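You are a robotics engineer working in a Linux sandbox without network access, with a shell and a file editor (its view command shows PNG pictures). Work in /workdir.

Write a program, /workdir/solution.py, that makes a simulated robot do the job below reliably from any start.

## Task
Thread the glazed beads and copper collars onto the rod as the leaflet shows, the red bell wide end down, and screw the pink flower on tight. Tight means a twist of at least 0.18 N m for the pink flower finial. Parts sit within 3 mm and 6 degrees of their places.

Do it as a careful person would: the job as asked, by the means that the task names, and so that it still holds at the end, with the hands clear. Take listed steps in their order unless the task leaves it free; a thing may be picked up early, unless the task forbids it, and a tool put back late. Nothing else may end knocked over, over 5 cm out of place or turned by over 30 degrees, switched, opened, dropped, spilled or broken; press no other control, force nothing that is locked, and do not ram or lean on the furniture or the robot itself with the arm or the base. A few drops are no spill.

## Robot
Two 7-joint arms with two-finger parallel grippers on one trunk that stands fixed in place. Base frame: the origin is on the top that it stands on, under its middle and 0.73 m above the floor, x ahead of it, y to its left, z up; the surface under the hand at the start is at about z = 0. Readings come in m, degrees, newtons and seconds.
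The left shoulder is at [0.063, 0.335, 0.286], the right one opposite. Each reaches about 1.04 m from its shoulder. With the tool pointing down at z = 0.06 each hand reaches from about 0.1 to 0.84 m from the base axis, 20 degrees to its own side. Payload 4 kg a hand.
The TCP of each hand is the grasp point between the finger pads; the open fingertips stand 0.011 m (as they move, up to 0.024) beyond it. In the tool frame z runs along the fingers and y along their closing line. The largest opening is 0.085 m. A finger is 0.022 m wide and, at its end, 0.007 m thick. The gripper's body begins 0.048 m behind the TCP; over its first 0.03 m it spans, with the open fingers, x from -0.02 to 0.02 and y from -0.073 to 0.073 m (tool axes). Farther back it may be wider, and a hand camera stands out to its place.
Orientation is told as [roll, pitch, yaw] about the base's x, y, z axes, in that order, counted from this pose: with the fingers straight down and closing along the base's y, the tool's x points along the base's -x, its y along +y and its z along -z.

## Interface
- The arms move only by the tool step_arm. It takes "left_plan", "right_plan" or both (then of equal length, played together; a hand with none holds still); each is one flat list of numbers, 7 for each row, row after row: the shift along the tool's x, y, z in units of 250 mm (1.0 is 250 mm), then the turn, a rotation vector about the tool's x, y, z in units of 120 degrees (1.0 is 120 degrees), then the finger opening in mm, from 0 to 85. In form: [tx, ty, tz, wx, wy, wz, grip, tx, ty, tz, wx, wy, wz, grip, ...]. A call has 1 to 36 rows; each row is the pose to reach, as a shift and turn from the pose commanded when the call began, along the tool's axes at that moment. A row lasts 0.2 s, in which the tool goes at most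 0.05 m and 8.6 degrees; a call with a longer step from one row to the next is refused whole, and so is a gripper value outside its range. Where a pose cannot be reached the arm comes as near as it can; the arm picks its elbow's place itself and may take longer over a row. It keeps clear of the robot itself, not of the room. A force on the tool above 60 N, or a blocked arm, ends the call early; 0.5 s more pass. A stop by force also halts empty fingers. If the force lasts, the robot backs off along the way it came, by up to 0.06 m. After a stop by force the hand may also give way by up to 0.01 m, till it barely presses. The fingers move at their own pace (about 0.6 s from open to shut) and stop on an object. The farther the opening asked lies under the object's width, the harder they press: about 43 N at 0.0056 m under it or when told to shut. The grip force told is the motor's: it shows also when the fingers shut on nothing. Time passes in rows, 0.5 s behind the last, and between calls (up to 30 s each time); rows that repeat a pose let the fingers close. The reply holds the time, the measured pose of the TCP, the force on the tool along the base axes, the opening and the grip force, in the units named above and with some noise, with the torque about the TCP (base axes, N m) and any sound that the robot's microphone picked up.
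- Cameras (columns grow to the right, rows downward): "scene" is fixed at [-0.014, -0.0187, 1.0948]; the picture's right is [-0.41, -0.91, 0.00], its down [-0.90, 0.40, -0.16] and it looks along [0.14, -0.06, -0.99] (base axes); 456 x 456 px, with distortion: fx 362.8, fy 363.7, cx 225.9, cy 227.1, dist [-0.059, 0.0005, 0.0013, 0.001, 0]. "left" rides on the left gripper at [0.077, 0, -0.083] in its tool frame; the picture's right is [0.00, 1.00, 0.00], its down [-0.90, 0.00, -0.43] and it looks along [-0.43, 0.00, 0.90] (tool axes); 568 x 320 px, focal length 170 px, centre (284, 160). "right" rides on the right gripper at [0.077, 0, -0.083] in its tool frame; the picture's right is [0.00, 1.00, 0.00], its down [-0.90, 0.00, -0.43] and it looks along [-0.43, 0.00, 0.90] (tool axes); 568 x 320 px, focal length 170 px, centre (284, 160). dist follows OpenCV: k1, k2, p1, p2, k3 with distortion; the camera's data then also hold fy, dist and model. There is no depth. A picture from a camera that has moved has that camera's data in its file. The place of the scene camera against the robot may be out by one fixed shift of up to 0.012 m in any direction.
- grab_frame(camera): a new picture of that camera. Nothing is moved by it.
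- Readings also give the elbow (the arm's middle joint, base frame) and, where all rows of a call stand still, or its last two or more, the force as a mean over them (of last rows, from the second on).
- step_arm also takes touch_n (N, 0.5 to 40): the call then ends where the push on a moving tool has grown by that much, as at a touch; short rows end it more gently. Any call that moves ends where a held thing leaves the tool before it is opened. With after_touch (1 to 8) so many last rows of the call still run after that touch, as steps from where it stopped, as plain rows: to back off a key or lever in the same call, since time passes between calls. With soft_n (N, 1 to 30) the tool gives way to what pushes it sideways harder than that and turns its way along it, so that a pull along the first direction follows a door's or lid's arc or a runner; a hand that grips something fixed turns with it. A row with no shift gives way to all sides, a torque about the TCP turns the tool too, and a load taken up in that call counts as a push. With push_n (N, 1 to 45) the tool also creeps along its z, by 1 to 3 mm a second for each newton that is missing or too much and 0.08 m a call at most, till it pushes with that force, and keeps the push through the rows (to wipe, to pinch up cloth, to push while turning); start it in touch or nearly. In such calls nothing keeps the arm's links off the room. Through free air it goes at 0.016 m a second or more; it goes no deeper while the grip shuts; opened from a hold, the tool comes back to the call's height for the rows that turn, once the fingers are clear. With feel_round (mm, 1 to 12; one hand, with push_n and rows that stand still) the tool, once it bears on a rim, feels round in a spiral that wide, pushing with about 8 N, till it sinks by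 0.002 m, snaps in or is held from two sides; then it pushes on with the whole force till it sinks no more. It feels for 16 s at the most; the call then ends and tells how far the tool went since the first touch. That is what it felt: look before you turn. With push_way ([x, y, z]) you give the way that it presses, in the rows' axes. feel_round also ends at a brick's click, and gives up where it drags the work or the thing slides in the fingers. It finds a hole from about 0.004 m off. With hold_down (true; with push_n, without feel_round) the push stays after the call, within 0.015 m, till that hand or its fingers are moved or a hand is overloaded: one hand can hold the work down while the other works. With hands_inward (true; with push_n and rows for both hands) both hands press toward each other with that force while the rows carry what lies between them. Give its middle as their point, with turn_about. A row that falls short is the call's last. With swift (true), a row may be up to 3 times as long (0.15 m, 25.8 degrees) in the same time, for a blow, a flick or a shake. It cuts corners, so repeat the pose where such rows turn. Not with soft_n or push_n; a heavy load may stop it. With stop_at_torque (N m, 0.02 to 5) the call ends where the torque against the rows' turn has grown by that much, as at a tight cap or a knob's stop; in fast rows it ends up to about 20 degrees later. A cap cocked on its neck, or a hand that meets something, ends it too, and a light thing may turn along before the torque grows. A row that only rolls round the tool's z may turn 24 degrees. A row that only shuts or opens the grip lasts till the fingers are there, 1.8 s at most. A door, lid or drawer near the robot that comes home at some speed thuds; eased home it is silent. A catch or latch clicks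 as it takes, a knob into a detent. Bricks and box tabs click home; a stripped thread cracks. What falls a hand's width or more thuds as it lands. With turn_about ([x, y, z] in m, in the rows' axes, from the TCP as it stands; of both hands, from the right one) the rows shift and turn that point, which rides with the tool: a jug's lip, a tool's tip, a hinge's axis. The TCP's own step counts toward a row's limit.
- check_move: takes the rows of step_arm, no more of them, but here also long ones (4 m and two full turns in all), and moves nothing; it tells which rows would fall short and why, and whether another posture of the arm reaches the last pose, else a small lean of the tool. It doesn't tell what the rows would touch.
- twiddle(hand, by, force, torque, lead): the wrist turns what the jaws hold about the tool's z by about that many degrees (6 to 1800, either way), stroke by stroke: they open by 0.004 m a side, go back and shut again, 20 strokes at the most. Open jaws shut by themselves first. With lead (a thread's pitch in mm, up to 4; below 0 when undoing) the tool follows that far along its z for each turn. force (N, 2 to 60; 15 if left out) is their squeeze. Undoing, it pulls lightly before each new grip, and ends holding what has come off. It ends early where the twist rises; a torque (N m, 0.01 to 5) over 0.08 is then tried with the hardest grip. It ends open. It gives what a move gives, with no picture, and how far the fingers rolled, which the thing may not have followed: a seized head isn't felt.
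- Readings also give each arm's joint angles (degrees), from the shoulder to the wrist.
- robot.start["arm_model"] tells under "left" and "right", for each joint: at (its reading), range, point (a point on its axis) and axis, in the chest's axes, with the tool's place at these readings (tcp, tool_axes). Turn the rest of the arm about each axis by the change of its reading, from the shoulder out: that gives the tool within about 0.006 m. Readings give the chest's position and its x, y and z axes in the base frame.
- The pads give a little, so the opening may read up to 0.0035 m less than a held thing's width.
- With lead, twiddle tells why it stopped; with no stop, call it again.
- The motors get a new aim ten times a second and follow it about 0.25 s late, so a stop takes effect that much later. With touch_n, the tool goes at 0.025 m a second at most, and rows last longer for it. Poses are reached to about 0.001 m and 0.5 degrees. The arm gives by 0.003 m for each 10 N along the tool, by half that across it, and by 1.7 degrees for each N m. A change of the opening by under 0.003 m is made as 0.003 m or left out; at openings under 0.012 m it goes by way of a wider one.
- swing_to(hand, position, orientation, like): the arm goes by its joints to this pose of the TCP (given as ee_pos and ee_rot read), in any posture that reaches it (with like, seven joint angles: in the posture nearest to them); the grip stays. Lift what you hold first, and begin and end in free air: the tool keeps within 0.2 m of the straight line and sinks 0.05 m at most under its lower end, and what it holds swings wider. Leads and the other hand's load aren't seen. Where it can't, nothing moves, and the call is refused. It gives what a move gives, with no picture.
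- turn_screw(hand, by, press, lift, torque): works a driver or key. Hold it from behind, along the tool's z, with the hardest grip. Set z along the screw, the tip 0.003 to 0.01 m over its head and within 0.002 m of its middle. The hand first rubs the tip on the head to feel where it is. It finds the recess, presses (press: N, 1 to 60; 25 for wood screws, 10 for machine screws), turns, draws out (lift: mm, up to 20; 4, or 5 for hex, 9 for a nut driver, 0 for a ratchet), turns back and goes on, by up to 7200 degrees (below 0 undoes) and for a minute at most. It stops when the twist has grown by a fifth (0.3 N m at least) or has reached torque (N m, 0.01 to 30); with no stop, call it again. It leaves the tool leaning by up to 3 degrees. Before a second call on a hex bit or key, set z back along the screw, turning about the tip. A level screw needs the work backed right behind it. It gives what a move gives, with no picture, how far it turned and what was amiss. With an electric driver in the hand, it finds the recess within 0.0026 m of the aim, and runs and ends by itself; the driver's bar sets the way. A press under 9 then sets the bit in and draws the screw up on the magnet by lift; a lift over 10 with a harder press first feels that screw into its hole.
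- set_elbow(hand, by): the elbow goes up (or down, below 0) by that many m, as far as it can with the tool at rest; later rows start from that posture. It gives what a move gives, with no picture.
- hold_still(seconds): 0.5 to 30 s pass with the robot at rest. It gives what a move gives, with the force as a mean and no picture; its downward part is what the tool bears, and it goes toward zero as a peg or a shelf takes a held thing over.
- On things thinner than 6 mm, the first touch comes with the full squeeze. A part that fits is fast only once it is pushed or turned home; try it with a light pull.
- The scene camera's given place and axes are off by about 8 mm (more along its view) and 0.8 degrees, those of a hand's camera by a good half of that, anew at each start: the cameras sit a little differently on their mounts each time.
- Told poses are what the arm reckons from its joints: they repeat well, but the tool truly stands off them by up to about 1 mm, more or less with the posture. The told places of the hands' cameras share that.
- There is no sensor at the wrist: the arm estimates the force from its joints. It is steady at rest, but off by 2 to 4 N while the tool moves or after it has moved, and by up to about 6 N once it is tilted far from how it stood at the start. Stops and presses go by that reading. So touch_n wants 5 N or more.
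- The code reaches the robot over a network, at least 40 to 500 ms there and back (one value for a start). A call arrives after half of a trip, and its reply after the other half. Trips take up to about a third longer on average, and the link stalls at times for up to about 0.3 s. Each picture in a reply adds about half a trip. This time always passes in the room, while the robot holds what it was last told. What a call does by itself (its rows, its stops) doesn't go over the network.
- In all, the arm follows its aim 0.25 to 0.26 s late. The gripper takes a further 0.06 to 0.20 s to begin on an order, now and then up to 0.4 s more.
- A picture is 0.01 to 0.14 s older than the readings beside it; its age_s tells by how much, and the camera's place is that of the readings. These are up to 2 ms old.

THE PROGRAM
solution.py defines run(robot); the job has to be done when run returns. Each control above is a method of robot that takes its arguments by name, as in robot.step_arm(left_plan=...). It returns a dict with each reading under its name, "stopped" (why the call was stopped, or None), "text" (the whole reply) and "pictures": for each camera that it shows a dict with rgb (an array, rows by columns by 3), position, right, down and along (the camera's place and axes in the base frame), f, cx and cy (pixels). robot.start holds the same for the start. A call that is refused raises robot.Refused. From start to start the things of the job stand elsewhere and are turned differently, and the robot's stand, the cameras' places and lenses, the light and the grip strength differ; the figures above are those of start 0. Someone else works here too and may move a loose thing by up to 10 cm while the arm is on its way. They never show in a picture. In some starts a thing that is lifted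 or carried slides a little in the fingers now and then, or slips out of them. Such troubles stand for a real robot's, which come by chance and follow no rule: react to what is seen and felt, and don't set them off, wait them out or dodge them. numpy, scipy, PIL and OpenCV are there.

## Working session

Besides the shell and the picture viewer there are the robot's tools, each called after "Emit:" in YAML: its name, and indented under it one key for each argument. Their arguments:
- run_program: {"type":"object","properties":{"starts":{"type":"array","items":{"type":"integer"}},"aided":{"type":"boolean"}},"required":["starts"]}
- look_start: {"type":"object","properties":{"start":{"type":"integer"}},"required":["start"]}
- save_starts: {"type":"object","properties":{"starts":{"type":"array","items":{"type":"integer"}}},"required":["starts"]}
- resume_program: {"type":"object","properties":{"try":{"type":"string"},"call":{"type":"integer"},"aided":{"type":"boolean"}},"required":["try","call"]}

Start 0 reads:
clock: 0.0
left_ee_pos: [0.5428, -0.016, 0.3169]
left_ee_rot: [0.0, 0.0, 0.0]
left_force: [0.0, 0.0, 0.0]
left_torque: [0.0, 0.0, 0.0]
left_width: 0.0852
left_grasp_force: 0.0
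left_joint angles: [32.5, 42.3, -8.5, 42.8, 5.7, 95.2, 141.8]
left_elbow: [0.3009, 0.1832, 0.598]
right_ee_pos: [0.4274, -0.4591, 0.3493]
right_ee_rot: [0.0, -0.1, 0.0]
right_force: [0.0, 0.0, 0.0]
right_torque: [0.0, 0.0, 0.0]
right_width: 0.0852
right_grasp_force: 0.1
right_joint angles: [24.0, 14.0, 56.7, 88.3, -11.8, 83.9, -147.0]
right_elbow: [0.161, -0.2939, 0.693]
chest position: [0.0, -0.0001, 0.2858]
chest axes: [[1.0, 0.0, 0.0], [0.0, 1.0, 0.0], [0.0, 0.0, 1.0]]
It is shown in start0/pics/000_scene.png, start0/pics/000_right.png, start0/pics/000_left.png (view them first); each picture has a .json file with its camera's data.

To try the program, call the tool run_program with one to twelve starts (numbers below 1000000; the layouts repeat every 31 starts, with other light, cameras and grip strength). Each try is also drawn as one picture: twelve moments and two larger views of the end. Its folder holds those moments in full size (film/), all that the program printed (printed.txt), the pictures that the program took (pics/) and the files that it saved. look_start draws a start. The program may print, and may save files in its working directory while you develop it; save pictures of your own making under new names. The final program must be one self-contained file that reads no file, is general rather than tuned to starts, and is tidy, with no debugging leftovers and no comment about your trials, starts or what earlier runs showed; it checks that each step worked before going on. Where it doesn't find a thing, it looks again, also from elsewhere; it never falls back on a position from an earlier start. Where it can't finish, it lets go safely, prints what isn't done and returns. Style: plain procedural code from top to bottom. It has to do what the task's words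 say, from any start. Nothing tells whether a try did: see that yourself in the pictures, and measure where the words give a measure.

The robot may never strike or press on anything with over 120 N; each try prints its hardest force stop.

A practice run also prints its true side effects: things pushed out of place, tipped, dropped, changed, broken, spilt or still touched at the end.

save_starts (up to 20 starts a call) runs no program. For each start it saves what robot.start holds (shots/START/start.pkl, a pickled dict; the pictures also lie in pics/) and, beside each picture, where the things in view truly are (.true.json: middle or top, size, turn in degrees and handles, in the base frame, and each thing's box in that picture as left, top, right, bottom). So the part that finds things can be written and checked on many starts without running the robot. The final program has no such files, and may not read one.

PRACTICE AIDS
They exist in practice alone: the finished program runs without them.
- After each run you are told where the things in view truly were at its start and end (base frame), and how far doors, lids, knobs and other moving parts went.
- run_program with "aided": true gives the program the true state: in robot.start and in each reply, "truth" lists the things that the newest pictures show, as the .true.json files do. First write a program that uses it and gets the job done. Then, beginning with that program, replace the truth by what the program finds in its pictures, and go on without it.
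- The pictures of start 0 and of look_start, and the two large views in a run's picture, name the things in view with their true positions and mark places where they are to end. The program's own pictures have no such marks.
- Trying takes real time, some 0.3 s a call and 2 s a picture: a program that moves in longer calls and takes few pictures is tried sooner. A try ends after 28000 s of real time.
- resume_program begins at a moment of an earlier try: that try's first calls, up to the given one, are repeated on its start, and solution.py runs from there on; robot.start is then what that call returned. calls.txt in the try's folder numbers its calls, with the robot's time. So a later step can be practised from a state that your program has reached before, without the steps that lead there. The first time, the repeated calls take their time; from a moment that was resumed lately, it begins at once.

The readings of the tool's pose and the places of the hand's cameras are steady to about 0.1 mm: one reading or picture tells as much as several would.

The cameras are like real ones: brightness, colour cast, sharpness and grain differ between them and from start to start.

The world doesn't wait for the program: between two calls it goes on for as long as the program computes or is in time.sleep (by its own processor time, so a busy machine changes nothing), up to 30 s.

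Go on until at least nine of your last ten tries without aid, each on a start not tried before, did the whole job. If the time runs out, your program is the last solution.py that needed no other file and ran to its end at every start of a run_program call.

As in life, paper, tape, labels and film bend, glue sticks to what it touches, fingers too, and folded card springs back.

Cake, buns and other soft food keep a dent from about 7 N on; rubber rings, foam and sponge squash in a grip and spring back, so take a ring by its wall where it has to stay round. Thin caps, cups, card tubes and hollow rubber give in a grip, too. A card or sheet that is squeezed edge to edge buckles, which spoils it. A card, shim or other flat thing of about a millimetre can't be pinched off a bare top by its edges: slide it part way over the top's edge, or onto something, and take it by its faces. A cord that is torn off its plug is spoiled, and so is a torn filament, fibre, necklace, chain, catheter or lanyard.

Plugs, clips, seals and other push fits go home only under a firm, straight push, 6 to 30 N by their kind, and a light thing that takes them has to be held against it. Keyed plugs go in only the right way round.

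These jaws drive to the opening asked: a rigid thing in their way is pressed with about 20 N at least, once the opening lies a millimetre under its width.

```bash
cd /workdir; ls -laR . | head -50; cat start0/pics/*.json; nproc; free -g; python3 -c "import cv2, scipy, numpy; print(cv2.__version__, scipy.__version__, numpy.__version__)"
```

```text
.:
total 16
drwxr-xr-x  4 agent agent 4096 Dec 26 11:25 .
drwxr-xr-x 22 root  root  4096 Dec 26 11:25 ..
drwxr-xr-x  2 agent agent 4096 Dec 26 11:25 pics
drwxr-xr-x  3 agent agent 4096 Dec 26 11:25 start0

./pics:
total 8
drwxr-xr-x 2 agent agent 4096 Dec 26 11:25 .
drwxr-xr-x 4 agent agent 4096 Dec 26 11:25 ..

./start0:
total 12
drwxr-xr-x 3 agent agent 4096 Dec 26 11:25 .
drwxr-xr-x 4 agent agent 4096 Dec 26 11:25 ..
drwxr-xr-x 2 agent agent 4096 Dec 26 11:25 pics

./start0/pics:
total 992
drwxr-xr-x 2 agent agent   4096 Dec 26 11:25 .
drwxr-xr-x 3 agent agent   4096 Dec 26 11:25 ..
-rw-r--r-- 1 agent agent    195 Jan  1  1970 000_left.json
-rw-r--r-- 1 agent agent 333412 Jan  1  1970 000_left.png
-rw-r--r-- 1 agent agent    196 Jan  1  1970 000_right.json
-rw-r--r-- 1 agent agent 315305 Jan  1  1970 000_right.png
-rw-r--r-- 1 agent agent    275 Jan  1  1970 000_scene.json
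-rw-r--r-- 1 agent agent 341488 Jan  1  1970 000_scene.png
{"position": [0.4656, -0.0155, 0.3998], "right": [-0.0018, 1.0, -0.0002], "down": [0.903, 0.0017, 0.4297], "along": [0.4297, 0.0006, -0.903], "f": 170.1, "cx": 284.0, "cy": 160.0, "age_s": 0.039}{"position": [0.3507, -0.4586, 0.4321], "right": [-0.0019, 1.0, -0.0006], "down": [0.9019, 0.002, 0.4321], "along": [0.4321, 0.0002, -0.9019], "f": 170.1, "cx": 284.0, "cy": 160.0, "age_s": 0.039}{"position": [-0.014, -0.0187, 1.0948], "right": [-0.4098, -0.9122, 0.0], "down": [-0.9007, 0.4047, -0.1579], "along": [0.144, -0.0647, -0.9875], "f": 362.8, "cx": 225.9, "cy": 227.1, "fy": 363.7, "dist": [-0.059, 0.0005, 0.0013, 0.001, 0], "model": "radial", "age_s": 0.094}2
               total        used        free      shared  buff/cache   available
Mem:               3           0           3           0           0           3
Swap:              0           0           0
4.12.0 1.16.1 2.3.5
```

View /workdir/start0/pics/000_scene.png

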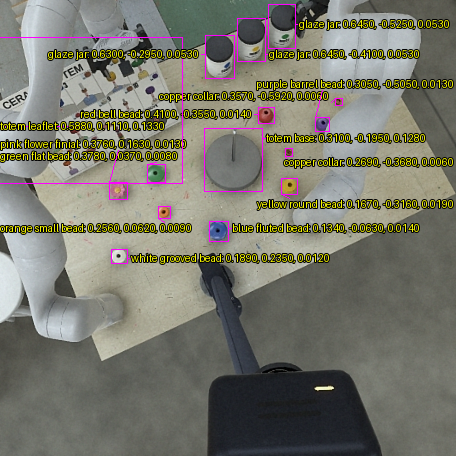

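View /workdir/start0/pics/000_right.png

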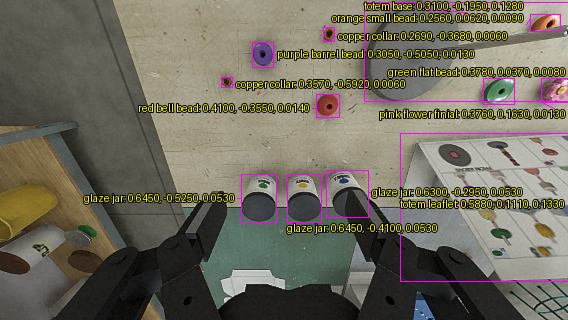

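View /workdir/start0/pics/000_left.png

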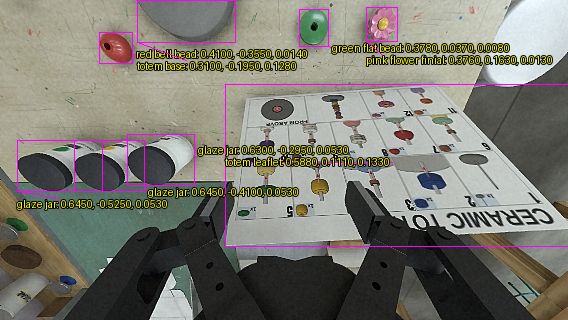

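Emit:
save_starts:
  starts: [0,1,2,3,4,5,6,7,8,9,10,11,12,13,14,15,16,17,18,19]

```text
shots/0: start.pkl, pics/000_scene.true.json, pics/000_right.true.json, pics/000_left.true.json
shots/1: start.pkl, pics/000_scene.true.json, pics/000_right.true.json, pics/000_left.true.json
shots/2: start.pkl, pics/000_scene.true.json, pics/000_right.true.json, pics/000_left.true.json
shots/3: start.pkl, pics/000_scene.true.json, pics/000_right.true.json, pics/000_left.true.json
shots/4: start.pkl, pics/000_scene.true.json, pics/000_right.true.json, pics/000_left.true.json
shots/5: start.pkl, pics/000_scene.true.json, pics/000_right.true.json, pics/000_left.true.json
shots/6: start.pkl, pics/000_scene.true.json, pics/000_right.true.json, pics/000_left.true.json
shots/7: start.pkl, pics/000_scene.true.json, pics/000_right.true.json, pics/000_left.true.json
shots/8: start.pkl, pics/000_scene.true.json, pics/000_right.true.json, pics/000_left.true.json
shots/9: start.pkl, pics/000_scene.true.json, pics/000_right.true.json, pics/000_left.true.json
shots/10: start.pkl, pics/000_scene.true.json, pics/000_right.true.json, pics/000_left.true.json
shots/11: start.pkl, pics/000_scene.true.json, pics/000_right.true.json, pics/000_left.true.json
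shots/12: start.pkl, pics/000_scene.true.json, pics/000_right.true.json, pics/000_left.true.json
shots/13: start.pkl, pics/000_scene.true.json, pics/000_right.true.json, pics/000_left.true.json
shots/14: start.pkl, pics/000_scene.true.json, pics/000_right.true.json, pics/000_left.true.json
shots/15: start.pkl, pics/000_scene.true.json, pics/000_right.true.json, pics/000_left.true.json
shots/16: start.pkl, pics/000_scene.true.json, pics/000_right.true.json, pics/000_left.true.json
shots/17: start.pkl, pics/000_scene.true.json, pics/000_right.true.json, pics/000_left.true.json
shots/18: start.pkl, pics/000_scene.true.json, pics/000_right.true.json, pics/000_left.true.json
shots/19: start.pkl, pics/000_scene.true.json, pics/000_right.true.json, pics/000_left.true.json
```

Emit:
save_starts:
  starts: [20,21,22,23,24,25,26,27,28,29,30,31,32]

```text
shots/20: start.pkl, pics/000_scene.true.json, pics/000_right.true.json, pics/000_left.true.json
shots/21: start.pkl, pics/000_scene.true.json, pics/000_right.true.json, pics/000_left.true.json
shots/22: start.pkl, pics/000_scene.true.json, pics/000_right.true.json, pics/000_left.true.json
shots/23: start.pkl, pics/000_scene.true.json, pics/000_right.true.json, pics/000_left.true.json
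shots/24: start.pkl, pics/000_scene.true.json, pics/000_right.true.json, pics/000_left.true.json
shots/25: start.pkl, pics/000_scene.true.json, pics/000_right.true.json, pics/000_left.true.json
shots/26: start.pkl, pics/000_scene.true.json, pics/000_right.true.json, pics/000_left.true.json
shots/27: start.pkl, pics/000_scene.true.json, pics/000_right.true.json, pics/000_left.true.json
shots/28: start.pkl, pics/000_scene.true.json, pics/000_right.true.json, pics/000_left.true.json
shots/29: start.pkl, pics/000_scene.true.json, pics/000_right.true.json, pics/000_left.true.json
shots/30: start.pkl, pics/000_scene.true.json, pics/000_right.true.json, pics/000_left.true.json
shots/31: start.pkl, pics/000_scene.true.json, pics/000_right.true.json, pics/000_left.true.json
shots/32: start.pkl, pics/000_scene.true.json, pics/000_right.true.json, pics/000_left.true.json
```

```bash
cd /workdir; ls shots/0 shots/0/pics; cat shots/0/pics/000_scene.true.json; echo; python3 -c "
import pickle
s=pickle.load(open('shots/0/start.pkl','rb'))
for k,v in s.items():
    if k=='pictures':
        for c,p in v.items(): print(c,{a:(b.shape if a=='rgb' else b) for a,b in p.items()})
    else: print(k,repr(v))
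"
```

```text
shots/0:
pics
start.pkl

shots/0/pics:
000_left.json
000_left.png
000_left.true.json
000_right.json
000_right.png
000_right.true.json
000_scene.json
000_scene.png
000_scene.true.json
{"time_s": 0.0, "things": [{"name": "blue fluted bead", "centre": [0.134, -0.063, 0.014], "size": [0.056, 0.056, 0.028], "yaw": 145.0, "tilt": 0, "foot_top_z": [0.0, 0.028], "box": [209, 221, 228, 241]}, {"name": "copper collar", "centre": [0.357, -0.592, 0.006], "size": [0.021, 0.021, 0.011], "yaw": 58.0, "tilt": 0, "foot_top_z": [0.0, 0.011], "box": [335, 98, 342, 105]}, {"name": "yellow round bead", "centre": [0.167, -0.316, 0.019], "size": [0.048, 0.048, 0.038], "yaw": 52.0, "tilt": 0, "foot_top_z": [0.0, 0.038], "box": [281, 178, 297, 194]}, {"name": "green flat bead", "centre": [0.378, 0.037, 0.008], "size": [0.056, 0.056, 0.016], "yaw": -175.0, "tilt": 0, "foot_top_z": [0.0, 0.016], "box": [147, 164, 165, 182]}, {"name": "red bell bead", "centre": [0.41, -0.355, 0.014], "size": [0.052, 0.052, 0.028], "yaw": 19.0, "tilt": 0, "foot_top_z": [0.0, 0.028], "box": [258, 107, 274, 123]}, {"name": "white grooved bead", "centre": [0.189, 0.235, 0.012], "size": [0.042, 0.042, 0.024], "yaw": 23.0, "tilt": 0, "foot_top_z": [0.0, 0.024], "box": [111, 249, 127, 263]}, {"name": "copper collar", "centre": [0.269, -0.368, 0.006], "size": [0.021, 0.021, 0.011], "yaw": -124.0, "tilt": 0, "foot_top_z": [0.0, 0.011], "box": [285, 148, 292, 156]}, {"name": "purple barrel bead", "centre": [0.305, -0.505, 0.013], "size": [0.044, 0.044, 0.026], "yaw": -36.0, "tilt": 0, "foot_top_z": [0.0, 0.026], "box": [315, 117, 329, 131]}, {"name": "orange small bead", "centre": [0.256, 0.062, 0.009], "size": [0.036, 0.036, 0.018], "yaw": 12.0, "tilt": 0, "foot_top_z": [0.0, 0.018], "box": [158, 206, 170, 218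]}, {"name": "pink flower finial", "centre": [0.376, 0.163, 0.013], "size": [0.051, 0.051, 0.026], "yaw": 114.0, "tilt": 0, "foot_top_z": [0.0, 0.026], "box": [109, 182, 127, 199]}, {"name": "totem leaflet", "centre": [0.588, 0.111, 0.133], "size": [0.42, 0.193, 0.265], "yaw": -86.0, "tilt": 0, "foot_top_z": [0.0, 0.265], "box": [-7, 37, 182, 183]}, {"name": "glaze jar", "centre": [0.645, -0.41, 0.053], "size": [0.086, 0.086, 0.105], "yaw": -90.0, "tilt": 0, "foot_top_z": [0.0, 0.105], "box": [237, 18, 265, 61]}, {"name": "glaze jar", "centre": [0.645, -0.525, 0.053], "size": [0.086, 0.086, 0.105], "yaw": -104.0, "tilt": 0, "foot_top_z": [0.0, 0.105], "box": [268, 4, 295, 48]}, {"name": "glaze jar", "centre": [0.63, -0.295, 0.053], "size": [0.086, 0.086, 0.105], "yaw": -76.0, "tilt": 0, "foot_top_z": [0.0, 0.105], "box": [205, 35, 234, 78]}, {"name": "totem base", "centre": [0.31, -0.195, 0.128], "size": [0.18, 0.18, 0.256], "yaw": -90.0, "tilt": 0, "foot_top_z": [0.0, 0.256], "box": [204, 128, 262, 191]}]}
stopped None
text 'clock: 0.0\nleft_ee_pos: [0.5428, -0.016, 0.3169]\nleft_ee_rot: [0.0, 0.0, 0.0]\nleft_force: [0.0, 0.0, 0.0]\nleft_torque: [0.0, 0.0, 0.0]\nleft_width: 0.0852\nleft_grasp_force: 0.0\nleft_joint angles: [32.5, 42.3, -8.5, 42.8, 5.7, 95.2, 141.8]\nleft_elbow: [0.3009, 0.1832, 0.598]\nright_ee_pos: [0.4274, -0.4591, 0.3493]\nright_ee_rot: [0.0, -0.1, 0.0]\nright_force: [0.0, 0.0, 0.0]\nright_torque: [0.0, 0.0, 0.0]\nright_width: 0.0852\nright_grasp_force: 0.1\nright_joint angles: [24.0, 14.0, 56.7, 88.3, -11.8, 83.9, -147.0]\nright_elbow: [0.161, -0.2939, 0.693]\nchest position: [0.0, -0.0001, 0.2858]\nchest axes: [[1.0, 0.0, 0.0], [0.0, 1.0, 0.0], [0.0, 0.0, 1.0]]'
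clock 0.0
left_ee_pos [0.5428, -0.016, 0.3169]
left_ee_rot [0.0, 0.0, 0.0]
left_force [0.0, 0.0, 0.0]
left_torque [0.0, 0.0, 0.0]
left_width 0.0852
left_grasp_force 0.0
left_joint angles [32.5, 42.3, -8.5, 42.8, 5.7, 95.2, 141.8]
left_elbow [0.3009, 0.1832, 0.598]
right_ee_pos [0.4274, -0.4591, 0.3493]
right_ee_rot [0.0, -0.1, 0.0]
right_force [0.0, 0.0, 0.0]
right_torque [0.0, 0.0, 0.0]
right_width 0.0852
right_grasp_force 0.1
right_joint angles [24.0, 14.0, 56.7, 88.3, -11.8, 83.9, -147.0]
right_elbow [0.161, -0.2939, 0.693]
chest position [0.0, -0.0001, 0.2858]
chest axes [[1.0, 0.0, 0.0], [0.0, 1.0, 0.0], [0.0, 0.0, 1.0]]
scene {'position': array([-0.014 , -0.0187,  1.0948]), 'right': array([-0.4098, -0.9122,  0.    ]), 'down': array([-0.9007,  0.4047, -0.1579]), 'along': array([ 0.144 , -0.0647, -0.9875]), 'f': 362.8, 'cx': 225.9, 'cy': 227.1, 'fy': 363.7, 'dist': array([-0.059 ,  0.0005,  0.0013,  0.001 ,  0.    ]), 'model': 'radial', 'age_s': 0.094, 'rgb': (456, 456, 3)}
right {'position': array([ 0.3507, -0.4586,  0.4321]), 'right': array([-1.9e-03,  1.0e+00, -6.0e-04]), 'down': array([0.9019, 0.002 , 0.4321]), 'along': array([ 4.321e-01,  2.000e-04, -9.019e-01]), 'f': 170.1, 'cx': 284.0, 'cy': 160.0, 'age_s': 0.039, 'rgb': (320, 568, 3)}
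left {'position': array([ 0.4656, -0.0155,  0.3998]), 'right': array([-1.8e-03,  1.0e+00, -2.0e-04]), 'down': array([0.903 , 0.0017, 0.4297]), 'along': array([ 4.297e-01,  6.000e-04, -9.030e-01]), 'f': 170.1, 'cx': 284.0, 'cy': 160.0, 'age_s': 0.039, 'rgb': (320, 568, 3)}
arm_model {'left': {'at': [32.45, 42.32, -8.51, 42.8, 5.71, 95.2, 141.77], 'range': [[-175.0, 175.0], [-126.0, 126.0], [-175.0, 175.0], [2.0, 145.0], [-175.0, 175.0], [-117.0, 117.0], [-175.0, 175.0]], 'point': [[0.06, 0.33, -0.1283], [0.0629, 0.3345, 0.0], [0.1858, 0.2639, 0.1556], [0.3014, 0.183, 0.3118], [0.4604, 0.0495, 0.3312], [0.5432, -0.0159, 0.3408], [0.5429, -0.0161, 0.1733]], 'axis': [[0.0, 0.0, -1.0], [0.5366, 0.8438, 0.0], [0.5681, -0.3613, 0.7394], [0.6231, 0.7758, -0.0997], [0.7821, -0.6166, 0.0902], [0.6191, 0.7853, -0.0006], [-0.0007, -0.0002, -1.0]], 'slides': [False, False, False, False, False, False, False], 'tcp': [0.5428, -0.0161, 0.0313], 'tool_axes': [[-1.0, 0.0004, 0.0007], [0.0004, 1.0, -0.0002], [-0.0007, -0.0002, -1.0]]}, 'right': {'at': [24.03, 14.02, 56.67, 88.27, -11.76, 83.93, -146.95], 'range': [[-175.0, 175.0], [-126.0, 126.0], [-175.0, 175.0], [2.0, 145.0], [-175.0, 175.0], [-117.0, 117.0], [-175.0, 175.0]], 'point': [[0.06, -0.33, -0.1283], [0.0622, -0.3349, 0.0], [0.1113, -0.32, 0.2042], [0.1612, -0.2939, 0.407], [0.3382, -0.4017, 0.3841], [0.4266, -0.4591, 0.3731], [0.427, -0.4591, 0.2056]], 'axis': [[0.0, 0.0, 1.0], [-0.4073, 0.9133, 0.0], [-0.2212, -0.0986, -0.9702], [0.5166, 0.832, -0.2024], [-0.8335, 0.5428, 0.1037], [0.5457, 0.838, 0.0004], [-0.0019, 0.0008, 1.0]], 'slides': [False, False, False, False, False, False, False], 'tcp': [0.4272, -0.4592, 0.0636], 'tool_axes': [[-1.0, 0.0005, -0.0019], [0.0005, 1.0, -0.0008], [0.0019, -0.0008, -1.0]]}}
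```

```bash
cd /workdir; mkdir -p work; cat > work/ov.py <<'E'
import pickle, json, numpy as np, cv2
ims=[]
for i in range(33):
    t=json.load(open(f'shots/{i}/pics/000_scene.true.json'))
    s=pickle.load(open(f'shots/{i}/start.pkl','rb'))
    print('start',i, s['left_ee_pos'], s['right_ee_pos'], s['left_ee_rot'], s['right_ee_rot'], s['chest position'], np.round(s['pictures']['scene']['position'],3), s['pictures']['scene']['f'], s['pictures']['left']['f'])
    if i<6:
      for o in sorted(t['things'],key=lambda o:o['name']):
        print('   ',o['name'],o['centre'],o['size'],o['yaw'],o['tilt'], {k:v for k,v in o.items() if k not in('name','centre','size','yaw','tilt','box','foot_top_z')})
    ims.append(s['pictures']['scene']['rgb'])
for k in range(3):
    sub=ims[k*12:(k+1)*12]
    while len(sub)<12: sub.append(np.zeros_like(ims[0]))
    m=np.vstack([np.hstack(sub[r*4:(r+1)*4]) for r in range(3)])
    cv2.imwrite(f'work/scenes{k}.png',m[...,::-1])
E
python3 work/ov.py
```

```text
start 0 [0.5428, -0.016, 0.3169] [0.4274, -0.4591, 0.3493] [0.0, 0.0, 0.0] [0.0, -0.1, 0.0] [0.0, -0.0001, 0.2858] [-0.014 -0.019  1.095] 362.8 170.1
    blue fluted bead [0.134, -0.063, 0.014] [0.056, 0.056, 0.028] 145.0 0 {}
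    copper collar [0.357, -0.592, 0.006] [0.021, 0.021, 0.011] 58.0 0 {}
    copper collar [0.269, -0.368, 0.006] [0.021, 0.021, 0.011] -124.0 0 {}
    glaze jar [0.645, -0.41, 0.053] [0.086, 0.086, 0.105] -90.0 0 {}
    glaze jar [0.645, -0.525, 0.053] [0.086, 0.086, 0.105] -104.0 0 {}
    glaze jar [0.63, -0.295, 0.053] [0.086, 0.086, 0.105] -76.0 0 {}
    green flat bead [0.378, 0.037, 0.008] [0.056, 0.056, 0.016] -175.0 0 {}
    orange small bead [0.256, 0.062, 0.009] [0.036, 0.036, 0.018] 12.0 0 {}
    pink flower finial [0.376, 0.163, 0.013] [0.051, 0.051, 0.026] 114.0 0 {}
    purple barrel bead [0.305, -0.505, 0.013] [0.044, 0.044, 0.026] -36.0 0 {}
    red bell bead [0.41, -0.355, 0.014] [0.052, 0.052, 0.028] 19.0 0 {}
    totem base [0.31, -0.195, 0.128] [0.18, 0.18, 0.256] -90.0 0 {}
    totem leaflet [0.588, 0.111, 0.133] [0.42, 0.193, 0.265] -86.0 0 {}
    white grooved bead [0.189, 0.235, 0.012] [0.042, 0.042, 0.024] 23.0 0 {}
    yellow round bead [0.167, -0.316, 0.019] [0.048, 0.048, 0.038] 52.0 0 {}
start 1 [0.4597, 0.0026, 0.3593] [0.4514, -0.5058, 0.3255] [0.0, 0.0, 0.0] [0.0, 0.0, 0.0] [0.0, -0.0001, 0.2859] [-0.041 -0.049  1.095] 433.8 170.1
    blue fluted bead [0.137, 0.111, 0.014] [0.056, 0.056, 0.028] 89.0 0 {}
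    copper collar [0.377, 0.04, 0.006] [0.021, 0.021, 0.011] 105.0 0 {}
    copper collar [0.31, -0.458, 0.006] [0.021, 0.021, 0.011] 102.0 0 {}
    copper collar [0.374, -0.278, 0.006] [0.021, 0.021, 0.011] -65.0 0 {}
    glaze jar [0.645, -0.475, 0.053] [0.086, 0.086, 0.105] -104.0 0 {}
    glaze jar [0.645, -0.36, 0.053] [0.086, 0.086, 0.105] -90.0 0 {}
    glaze jar [0.63, -0.245, 0.053] [0.086, 0.086, 0.105] -76.0 0 {}
    green flat bead [0.287, 0.266, 0.008] [0.056, 0.056, 0.016] 45.0 0 {}
    orange small bead [0.149, -0.263, 0.009] [0.036, 0.036, 0.018] -114.0 0 {}
    pink flower finial [0.426, 0.117, 0.013] [0.051, 0.051, 0.026] -31.0 0 {}
    purple barrel bead [0.529, -0.448, 0.013] [0.044, 0.044, 0.026] -99.0 0 {}
    red bell bead [0.412, -0.341, 0.014] [0.052, 0.052, 0.028] -102.0 0 {}
    totem base [0.31, -0.145, 0.128] [0.18, 0.18, 0.256] -90.0 0 {}
    totem leaflet [0.587, 0.174, 0.133] [0.42, 0.193, 0.265] -92.0 0 {}
    white grooved bead [0.244, 0.117, 0.012] [0.042, 0.042, 0.024] -96.0 0 {}
    yellow round bead [0.31, -0.287, 0.019] [0.048, 0.048, 0.038] 5.0 0 {}
start 2 [0.4245, 0.3979, 0.3253] [0.3756, -0.0308, 0.3461] [-0.1, -0.1, 0.2] [0.0, -0.1, 0.3] [0.0, 0.0001, 0.286] [-0.324  0.093  0.817] 457.5 170.1
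    blue fluted bead [0.408, 0.031, 0.014] [0.056, 0.056, 0.028] -2.0 0 {}
    copper collar [0.172, 0.207, 0.006] [0.021, 0.021, 0.011] 9.0 0 {}
    copper collar [0.059, 0.1, 0.006] [0.021, 0.021, 0.011] -69.0 0 {}
    copper collar [0.189, 0.259, 0.006] [0.021, 0.021, 0.011] 169.0 0 {}
    glaze jar [0.449, -0.159, 0.053] [0.086, 0.086, 0.105] -121.0 0 {}
    glaze jar [0.378, -0.251, 0.053] [0.086, 0.086, 0.105] -135.0 0 {}
    glaze jar [0.297, -0.332, 0.053] [0.086, 0.086, 0.105] -149.0 0 {}
    green flat bead [0.474, 0.292, 0.008] [0.056, 0.056, 0.016] -91.0 0 {}
    orange small bead [0.475, 0.412, 0.009] [0.036, 0.036, 0.018] 133.0 0 {}
    pink flower finial [0.312, 0.334, 0.013] [0.051, 0.051, 0.026] -76.0 0 {}
    purple barrel bead [0.192, 0.047, 0.013] [0.044, 0.044, 0.026] -167.0 0 {}
    red bell bead [0.009, 0.195, 0.014] [0.052, 0.052, 0.028] -8.0 0 {}
    totem base [0.293, 0.138, 0.128] [0.18, 0.18, 0.256] -135.0 0 {}
    totem leaflet [0.708, 0.15, 0.133] [0.42, 0.193, 0.265] -133.0 0 {}
    white grooved bead [0.624, 0.327, 0.012] [0.042, 0.042, 0.024] 79.0 0 {}
    yellow round bead [0.155, -0.141, 0.019] [0.048, 0.048, 0.038] -158.0 0 {}
start 3 [0.4508, 0.0895, 0.3179] [0.365, -0.2797, 0.351] [-0.1, 0.0, 0.0] [-0.1, -0.1, 0.1] [-0.0002, -0.0, 0.286] [-0.456 -0.733  1.003] 572.0 170.1
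    blue fluted bead [0.247, 0.327, 0.014] [0.056, 0.056, 0.028] 31.0 0 {}
    copper collar [0.249, -0.323, 0.006] [0.021, 0.021, 0.011] -109.0 0 {}
    copper collar [0.449, -0.17, 0.006] [0.021, 0.021, 0.011] -105.0 0 {}
    copper collar [0.116, -0.091, 0.006] [0.021, 0.021, 0.011] -44.0 0 {}
    glaze jar [0.63, -0.195, 0.053] [0.086, 0.086, 0.105] -76.0 0 {}
    glaze jar [0.645, -0.31, 0.053] [0.086, 0.086, 0.105] -90.0 0 {}
    glaze jar [0.645, -0.425, 0.053] [0.086, 0.086, 0.105] -104.0 0 {}
    green flat bead [0.289, 0.195, 0.008] [0.056, 0.056, 0.016] -56.0 0 {}
    orange small bead [0.452, 0.218, 0.009] [0.036, 0.036, 0.018] 138.0 0 {}
    pink flower finial [0.409, 0.324, 0.013] [0.051, 0.051, 0.026] 136.0 0 {}
    purple barrel bead [0.157, -0.396, 0.013] [0.044, 0.044, 0.026] 170.0 0 {}
    red bell bead [0.446, -0.257, 0.014] [0.052, 0.052, 0.028] 141.0 0 {}
    totem base [0.31, -0.095, 0.128] [0.18, 0.18, 0.256] -90.0 0 {}
    totem leaflet [0.607, 0.174, 0.133] [0.42, 0.193, 0.265] -89.0 0 {}
    white grooved bead [0.145, -0.159, 0.012] [0.042, 0.042, 0.024] 28.0 0 {}
    yellow round bead [0.359, -0.262, 0.019] [0.048, 0.048, 0.038] -58.0 0 {}
start 4 [0.4483, 0.3078, 0.3141] [0.3698, -0.068, 0.345] [0.0, -0.1, 0.1] [0.2, 0.1, 0.1] [-0.0, 0.0002, 0.2858] [-0.32   0.143  0.905] 484.8 170.1
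    blue fluted bead [0.567, 0.328, 0.014] [0.056, 0.056, 0.028] 34.0 0 {}
    copper collar [-0.057, 0.134, 0.006] [0.021, 0.021, 0.011] -55.0 0 {}
    copper collar [0.283, -0.046, 0.006] [0.021, 0.021, 0.011] -127.0 0 {}
    copper collar [0.059, 0.072, 0.006] [0.021, 0.021, 0.011] -120.0 0 {}
    glaze jar [0.449, -0.159, 0.053] [0.086, 0.086, 0.105] -121.0 0 {}
    glaze jar [0.378, -0.251, 0.053] [0.086, 0.086, 0.105] -135.0 0 {}
    glaze jar [0.297, -0.332, 0.053] [0.086, 0.086, 0.105] -149.0 0 {}
    green flat bead [0.238, 0.329, 0.008] [0.056, 0.056, 0.016] -4.0 0 {}
    orange small bead [0.353, 0.393, 0.009] [0.036, 0.036, 0.018] 14.0 0 {}
    pink flower finial [0.481, 0.271, 0.013] [0.051, 0.051, 0.026] -8.0 0 {}
    purple barrel bead [0.109, -0.226, 0.013] [0.044, 0.044, 0.026] -138.0 0 {}
    red bell bead [0.337, -0.111, 0.014] [0.052, 0.052, 0.028] -33.0 0 {}
    totem base [0.293, 0.138, 0.128] [0.18, 0.18, 0.256] -135.0 0 {}
    totem leaflet [0.726, 0.166, 0.133] [0.42, 0.193, 0.265] -141.0 0 {}
    white grooved bead [0.536, 0.207, 0.012] [0.042, 0.042, 0.024] -126.0 0 {}
    yellow round bead [0.169, 0.068, 0.019] [0.048, 0.048, 0.038] -143.0 0 {}
start 5 [0.4525, -0.0824, 0.3117] [0.4292, -0.4821, 0.2758] [0.0, 0.0, 0.0] [0.0, -0.1, 0.0] [-0.0002, 0.0001, 0.2857] [-0.195  0.366  0.826] 428.7 170.1
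    blue fluted bead [0.251, 0.123, 0.014] [0.056, 0.056, 0.028] -39.0 0 {}
    copper collar [0.206, -0.496, 0.006] [0.021, 0.021, 0.011] -113.0 0 {}
    copper collar [0.192, -0.326, 0.006] [0.021, 0.021, 0.011] -154.0 0 {}
    copper collar [0.277, -0.387, 0.006] [0.021, 0.021, 0.011] 81.0 0 {}
    glaze jar [0.645, -0.525, 0.053] [0.086, 0.086, 0.105] -104.0 0 {}
    glaze jar [0.645, -0.41, 0.053] [0.086, 0.086, 0.105] -90.0 0 {}
    glaze jar [0.63, -0.295, 0.053] [0.086, 0.086, 0.105] -76.0 0 {}
    green flat bead [0.327, 0.028, 0.008] [0.056, 0.056, 0.016] 18.0 0 {}
    orange small bead [0.522, -0.352, 0.009] [0.036, 0.036, 0.018] 22.0 0 {}
    pink flower finial [0.083, -0.079, 0.013] [0.051, 0.051, 0.026] 137.0 0 {}
    purple barrel bead [0.366, -0.57, 0.013] [0.044, 0.044, 0.026] 64.0 0 {}
    red bell bead [0.379, -0.463, 0.014] [0.052, 0.052, 0.028] 38.0 0 {}
    totem base [0.31, -0.195, 0.128] [0.18, 0.18, 0.256] -90.0 0 {}
    totem leaflet [0.601, 0.139, 0.133] [0.42, 0.193, 0.265] -91.0 0 {}
    white grooved bead [0.44, -0.011, 0.012] [0.042, 0.042, 0.024] 141.0 0 {}
    yellow round bead [0.5, -0.263, 0.019] [0.048, 0.048, 0.038] 140.0 0 {}
start 6 [0.4557, 0.062, 0.2594] [0.4844, -0.3815, 0.2764] [0.0, 0.0, 0.0] [0.0, 0.0, 0.1] [-0.0001, -0.0002, 0.2859] [-0.168  0.007  1.075] 464.2 170.1
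start 7 [0.4138, 0.419, 0.3496] [0.3764, 0.0034, 0.3146] [-0.1, -0.1, 0.1] [0.0, 0.0, 0.1] [-0.0001, 0.0001, 0.2857] [0.435 1.071 0.686] 449.2 170.1
start 8 [0.3688, 0.0753, 0.3443] [0.4554, -0.2961, 0.3087] [0.0, 0.0, 0.0] [0.0, 0.0, 0.0] [0.0001, 0.0001, 0.286] [-0.323 -0.919  1.005] 526.5 170.1
start 9 [0.5388, 0.0727, 0.3432] [0.4523, -0.301, 0.3381] [0.0, 0.0, 0.0] [0.0, 0.0, 0.0] [-0.0001, 0.0001, 0.2859] [-0.06  -0.673  0.721] 463.0 170.1
start 10 [0.4173, 0.1941, 0.3288] [0.4306, -0.1619, 0.3087] [0.0, -0.1, 0.0] [0.0, 0.0, 0.0] [0.0, -0.0, 0.2858] [ 0.071 -0.11   1.097] 469.8 170.1
start 11 [0.452, 0.0847, 0.2907] [0.4515, -0.3023, 0.2997] [0.0, 0.0, 0.0] [0.1, -0.1, 0.0] [0.0, -0.0001, 0.286] [ 1.165 -0.18   0.815] 370.8 170.1
start 12 [0.4597, -0.0029, 0.3597] [0.4979, -0.4791, 0.2898] [-0.1, 0.0, 0.0] [0.0, 0.0, 0.0] [0.0002, 0.0001, 0.2858] [-0.184 -0.287  1.464] 565.0 170.1
start 13 [0.5393, -0.0681, 0.3179] [0.4854, -0.5779, 0.2898] [0.0, 0.0, 0.0] [0.0, 0.0, 0.0] [-0.0002, -0.0001, 0.2858] [-0.494 -1.157  1.381] 572.0 170.1
start 14 [0.4461, 0.1108, 0.2868] [0.4387, -0.3207, 0.2666] [0.0, 0.1, 0.0] [0.0, 0.0, 0.0] [-0.0, -0.0, 0.2859] [-0.135 -0.512  0.931] 474.5 170.1
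start 15 [0.4677, 0.5268, 0.3008] [0.376, 0.0165, 0.3123] [0.0, 0.0, 0.0] [0.1, -0.1, 0.0] [0.0, 0.0, 0.2857] [-0.528 -0.06   1.002] 572.0 170.1
start 16 [0.4222, 0.3426, 0.3174] [0.3762, 0.0105, 0.3322] [0.0, 0.0, 0.3] [0.0, -0.1, 0.0] [-0.0001, 0.0001, 0.2857] [-0.462  0.     0.673] 422.6 170.1
start 17 [0.3731, -0.0486, 0.3375] [0.408, -0.6323, 0.291] [-0.1, -0.1, 0.0] [0.0, 0.0, 0.0] [0.0001, -0.0001, 0.2858] [-0.435  0.535  1.183] 508.2 170.1
start 18 [0.3746, -0.0358, 0.2637] [0.3992, -0.4859, 0.3221] [0.0, 0.0, 0.0] [0.0, 0.0, 0.0] [-0.0001, -0.0, 0.2857] [-0.021 -0.919  0.754] 458.9 170.1
start 19 [0.4468, 0.1086, 0.3118] [0.4364, -0.3757, 0.3097] [0.0, 0.0, 0.0] [0.0, 0.0, 0.0] [0.0, 0.0, 0.2857] [ 0.925 -0.17   0.981] 349.6 170.1
start 20 [0.5408, 0.0539, 0.2843] [0.4629, -0.4417, 0.2829] [0.0, 0.0, 0.0] [0.0, 0.0, 0.0] [-0.0001, 0.0001, 0.2859] [-0.403 -1.085  1.331] 572.0 170.1
start 21 [0.4192, 0.6445, 0.331] [0.3759, 0.0122, 0.3143] [-0.2, -0.1, 0.2] [0.1, 0.0, 0.0] [-0.0001, 0.0, 0.2858] [-0.326  0.264  0.891] 438.1 170.1
start 22 [0.5426, 0.0182, 0.3411] [0.5211, -0.3799, 0.2873] [0.0, 0.1, 0.0] [0.0, 0.0, 0.0] [0.0001, -0.0001, 0.2859] [ 0.007 -0.102  1.088] 434.9 170.1
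start 23 [0.5392, 0.0693, 0.3111] [0.4422, -0.3851, 0.3222] [-0.1, -0.1, -0.1] [-0.1, -0.1, 0.0] [0.0002, 0.0002, 0.2857] [-0.068 -0.01   1.064] 442.0 170.1
start 24 [0.4204, 0.1865, 0.3472] [0.4262, -0.1729, 0.3247] [-0.1, 0.0, 0.0] [0.0, 0.0, 0.0] [-0.0, -0.0, 0.2859] [-0.021 -0.065  1.063] 413.9 170.1
start 25 [0.451, 0.6143, 0.2738] [0.3738, 0.0392, 0.3119] [0.0, 0.0, 0.1] [0.0, 0.0, 0.0] [0.0001, 0.0, 0.286] [-0.661 -0.124  0.957] 572.0 170.1
start 26 [0.4083, 0.4395, 0.2725] [0.3718, 0.0583, 0.3019] [-0.1, -0.1, 0.2] [0.0, -0.1, 0.1] [0.0001, 0.0001, 0.2858] [-0.384 -0.212  0.616] 483.6 170.1
start 27 [0.4521, 0.0832, 0.2721] [0.4471, -0.3092, 0.2714] [0.0, 0.0, 0.0] [0.0, 0.0, -0.1] [0.0, -0.0001, 0.2858] [-0.171 -0.369  0.856] 414.7 170.1
start 28 [0.4474, 0.1067, 0.2544] [0.4534, -0.3003, 0.306] [0.0, 0.0, 0.0] [0.0, -0.1, 0.0] [-0.0002, 0.0001, 0.2859] [-0.296 -0.466  0.789] 426.9 170.1
start 29 [0.3931, 0.2381, 0.3353] [0.4477, -0.1051, 0.3149] [0.1, 0.0, -0.1] [0.0, 0.0, 0.0] [0.0, -0.0, 0.2858] [-0.157  0.403  0.888] 421.1 170.1
start 30 [0.5393, 0.0688, 0.3087] [0.3694, -0.2738, 0.3187] [-0.1, 0.0, 0.2] [0.0, 0.0, 0.0] [0.0, 0.0002, 0.286] [-0.461 -0.975  0.814] 572.0 170.1
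start 31 [0.5393, -0.066, 0.3394] [0.1727, -0.66, 0.3246] [0.0, 0.0, 0.0] [-0.1, 0.1, 0.0] [-0.0, -0.0001, 0.2857] [-0.109 -0.09   1.097] 399.0 170.1
start 32 [0.5421, 0.0371, 0.3204] [0.3753, -0.458, 0.3434] [0.0, 0.0, 0.0] [0.0, -0.1, 0.1] [0.0, 0.0002, 0.2859] [-0.213  0.065  1.397] 562.2 170.1
```

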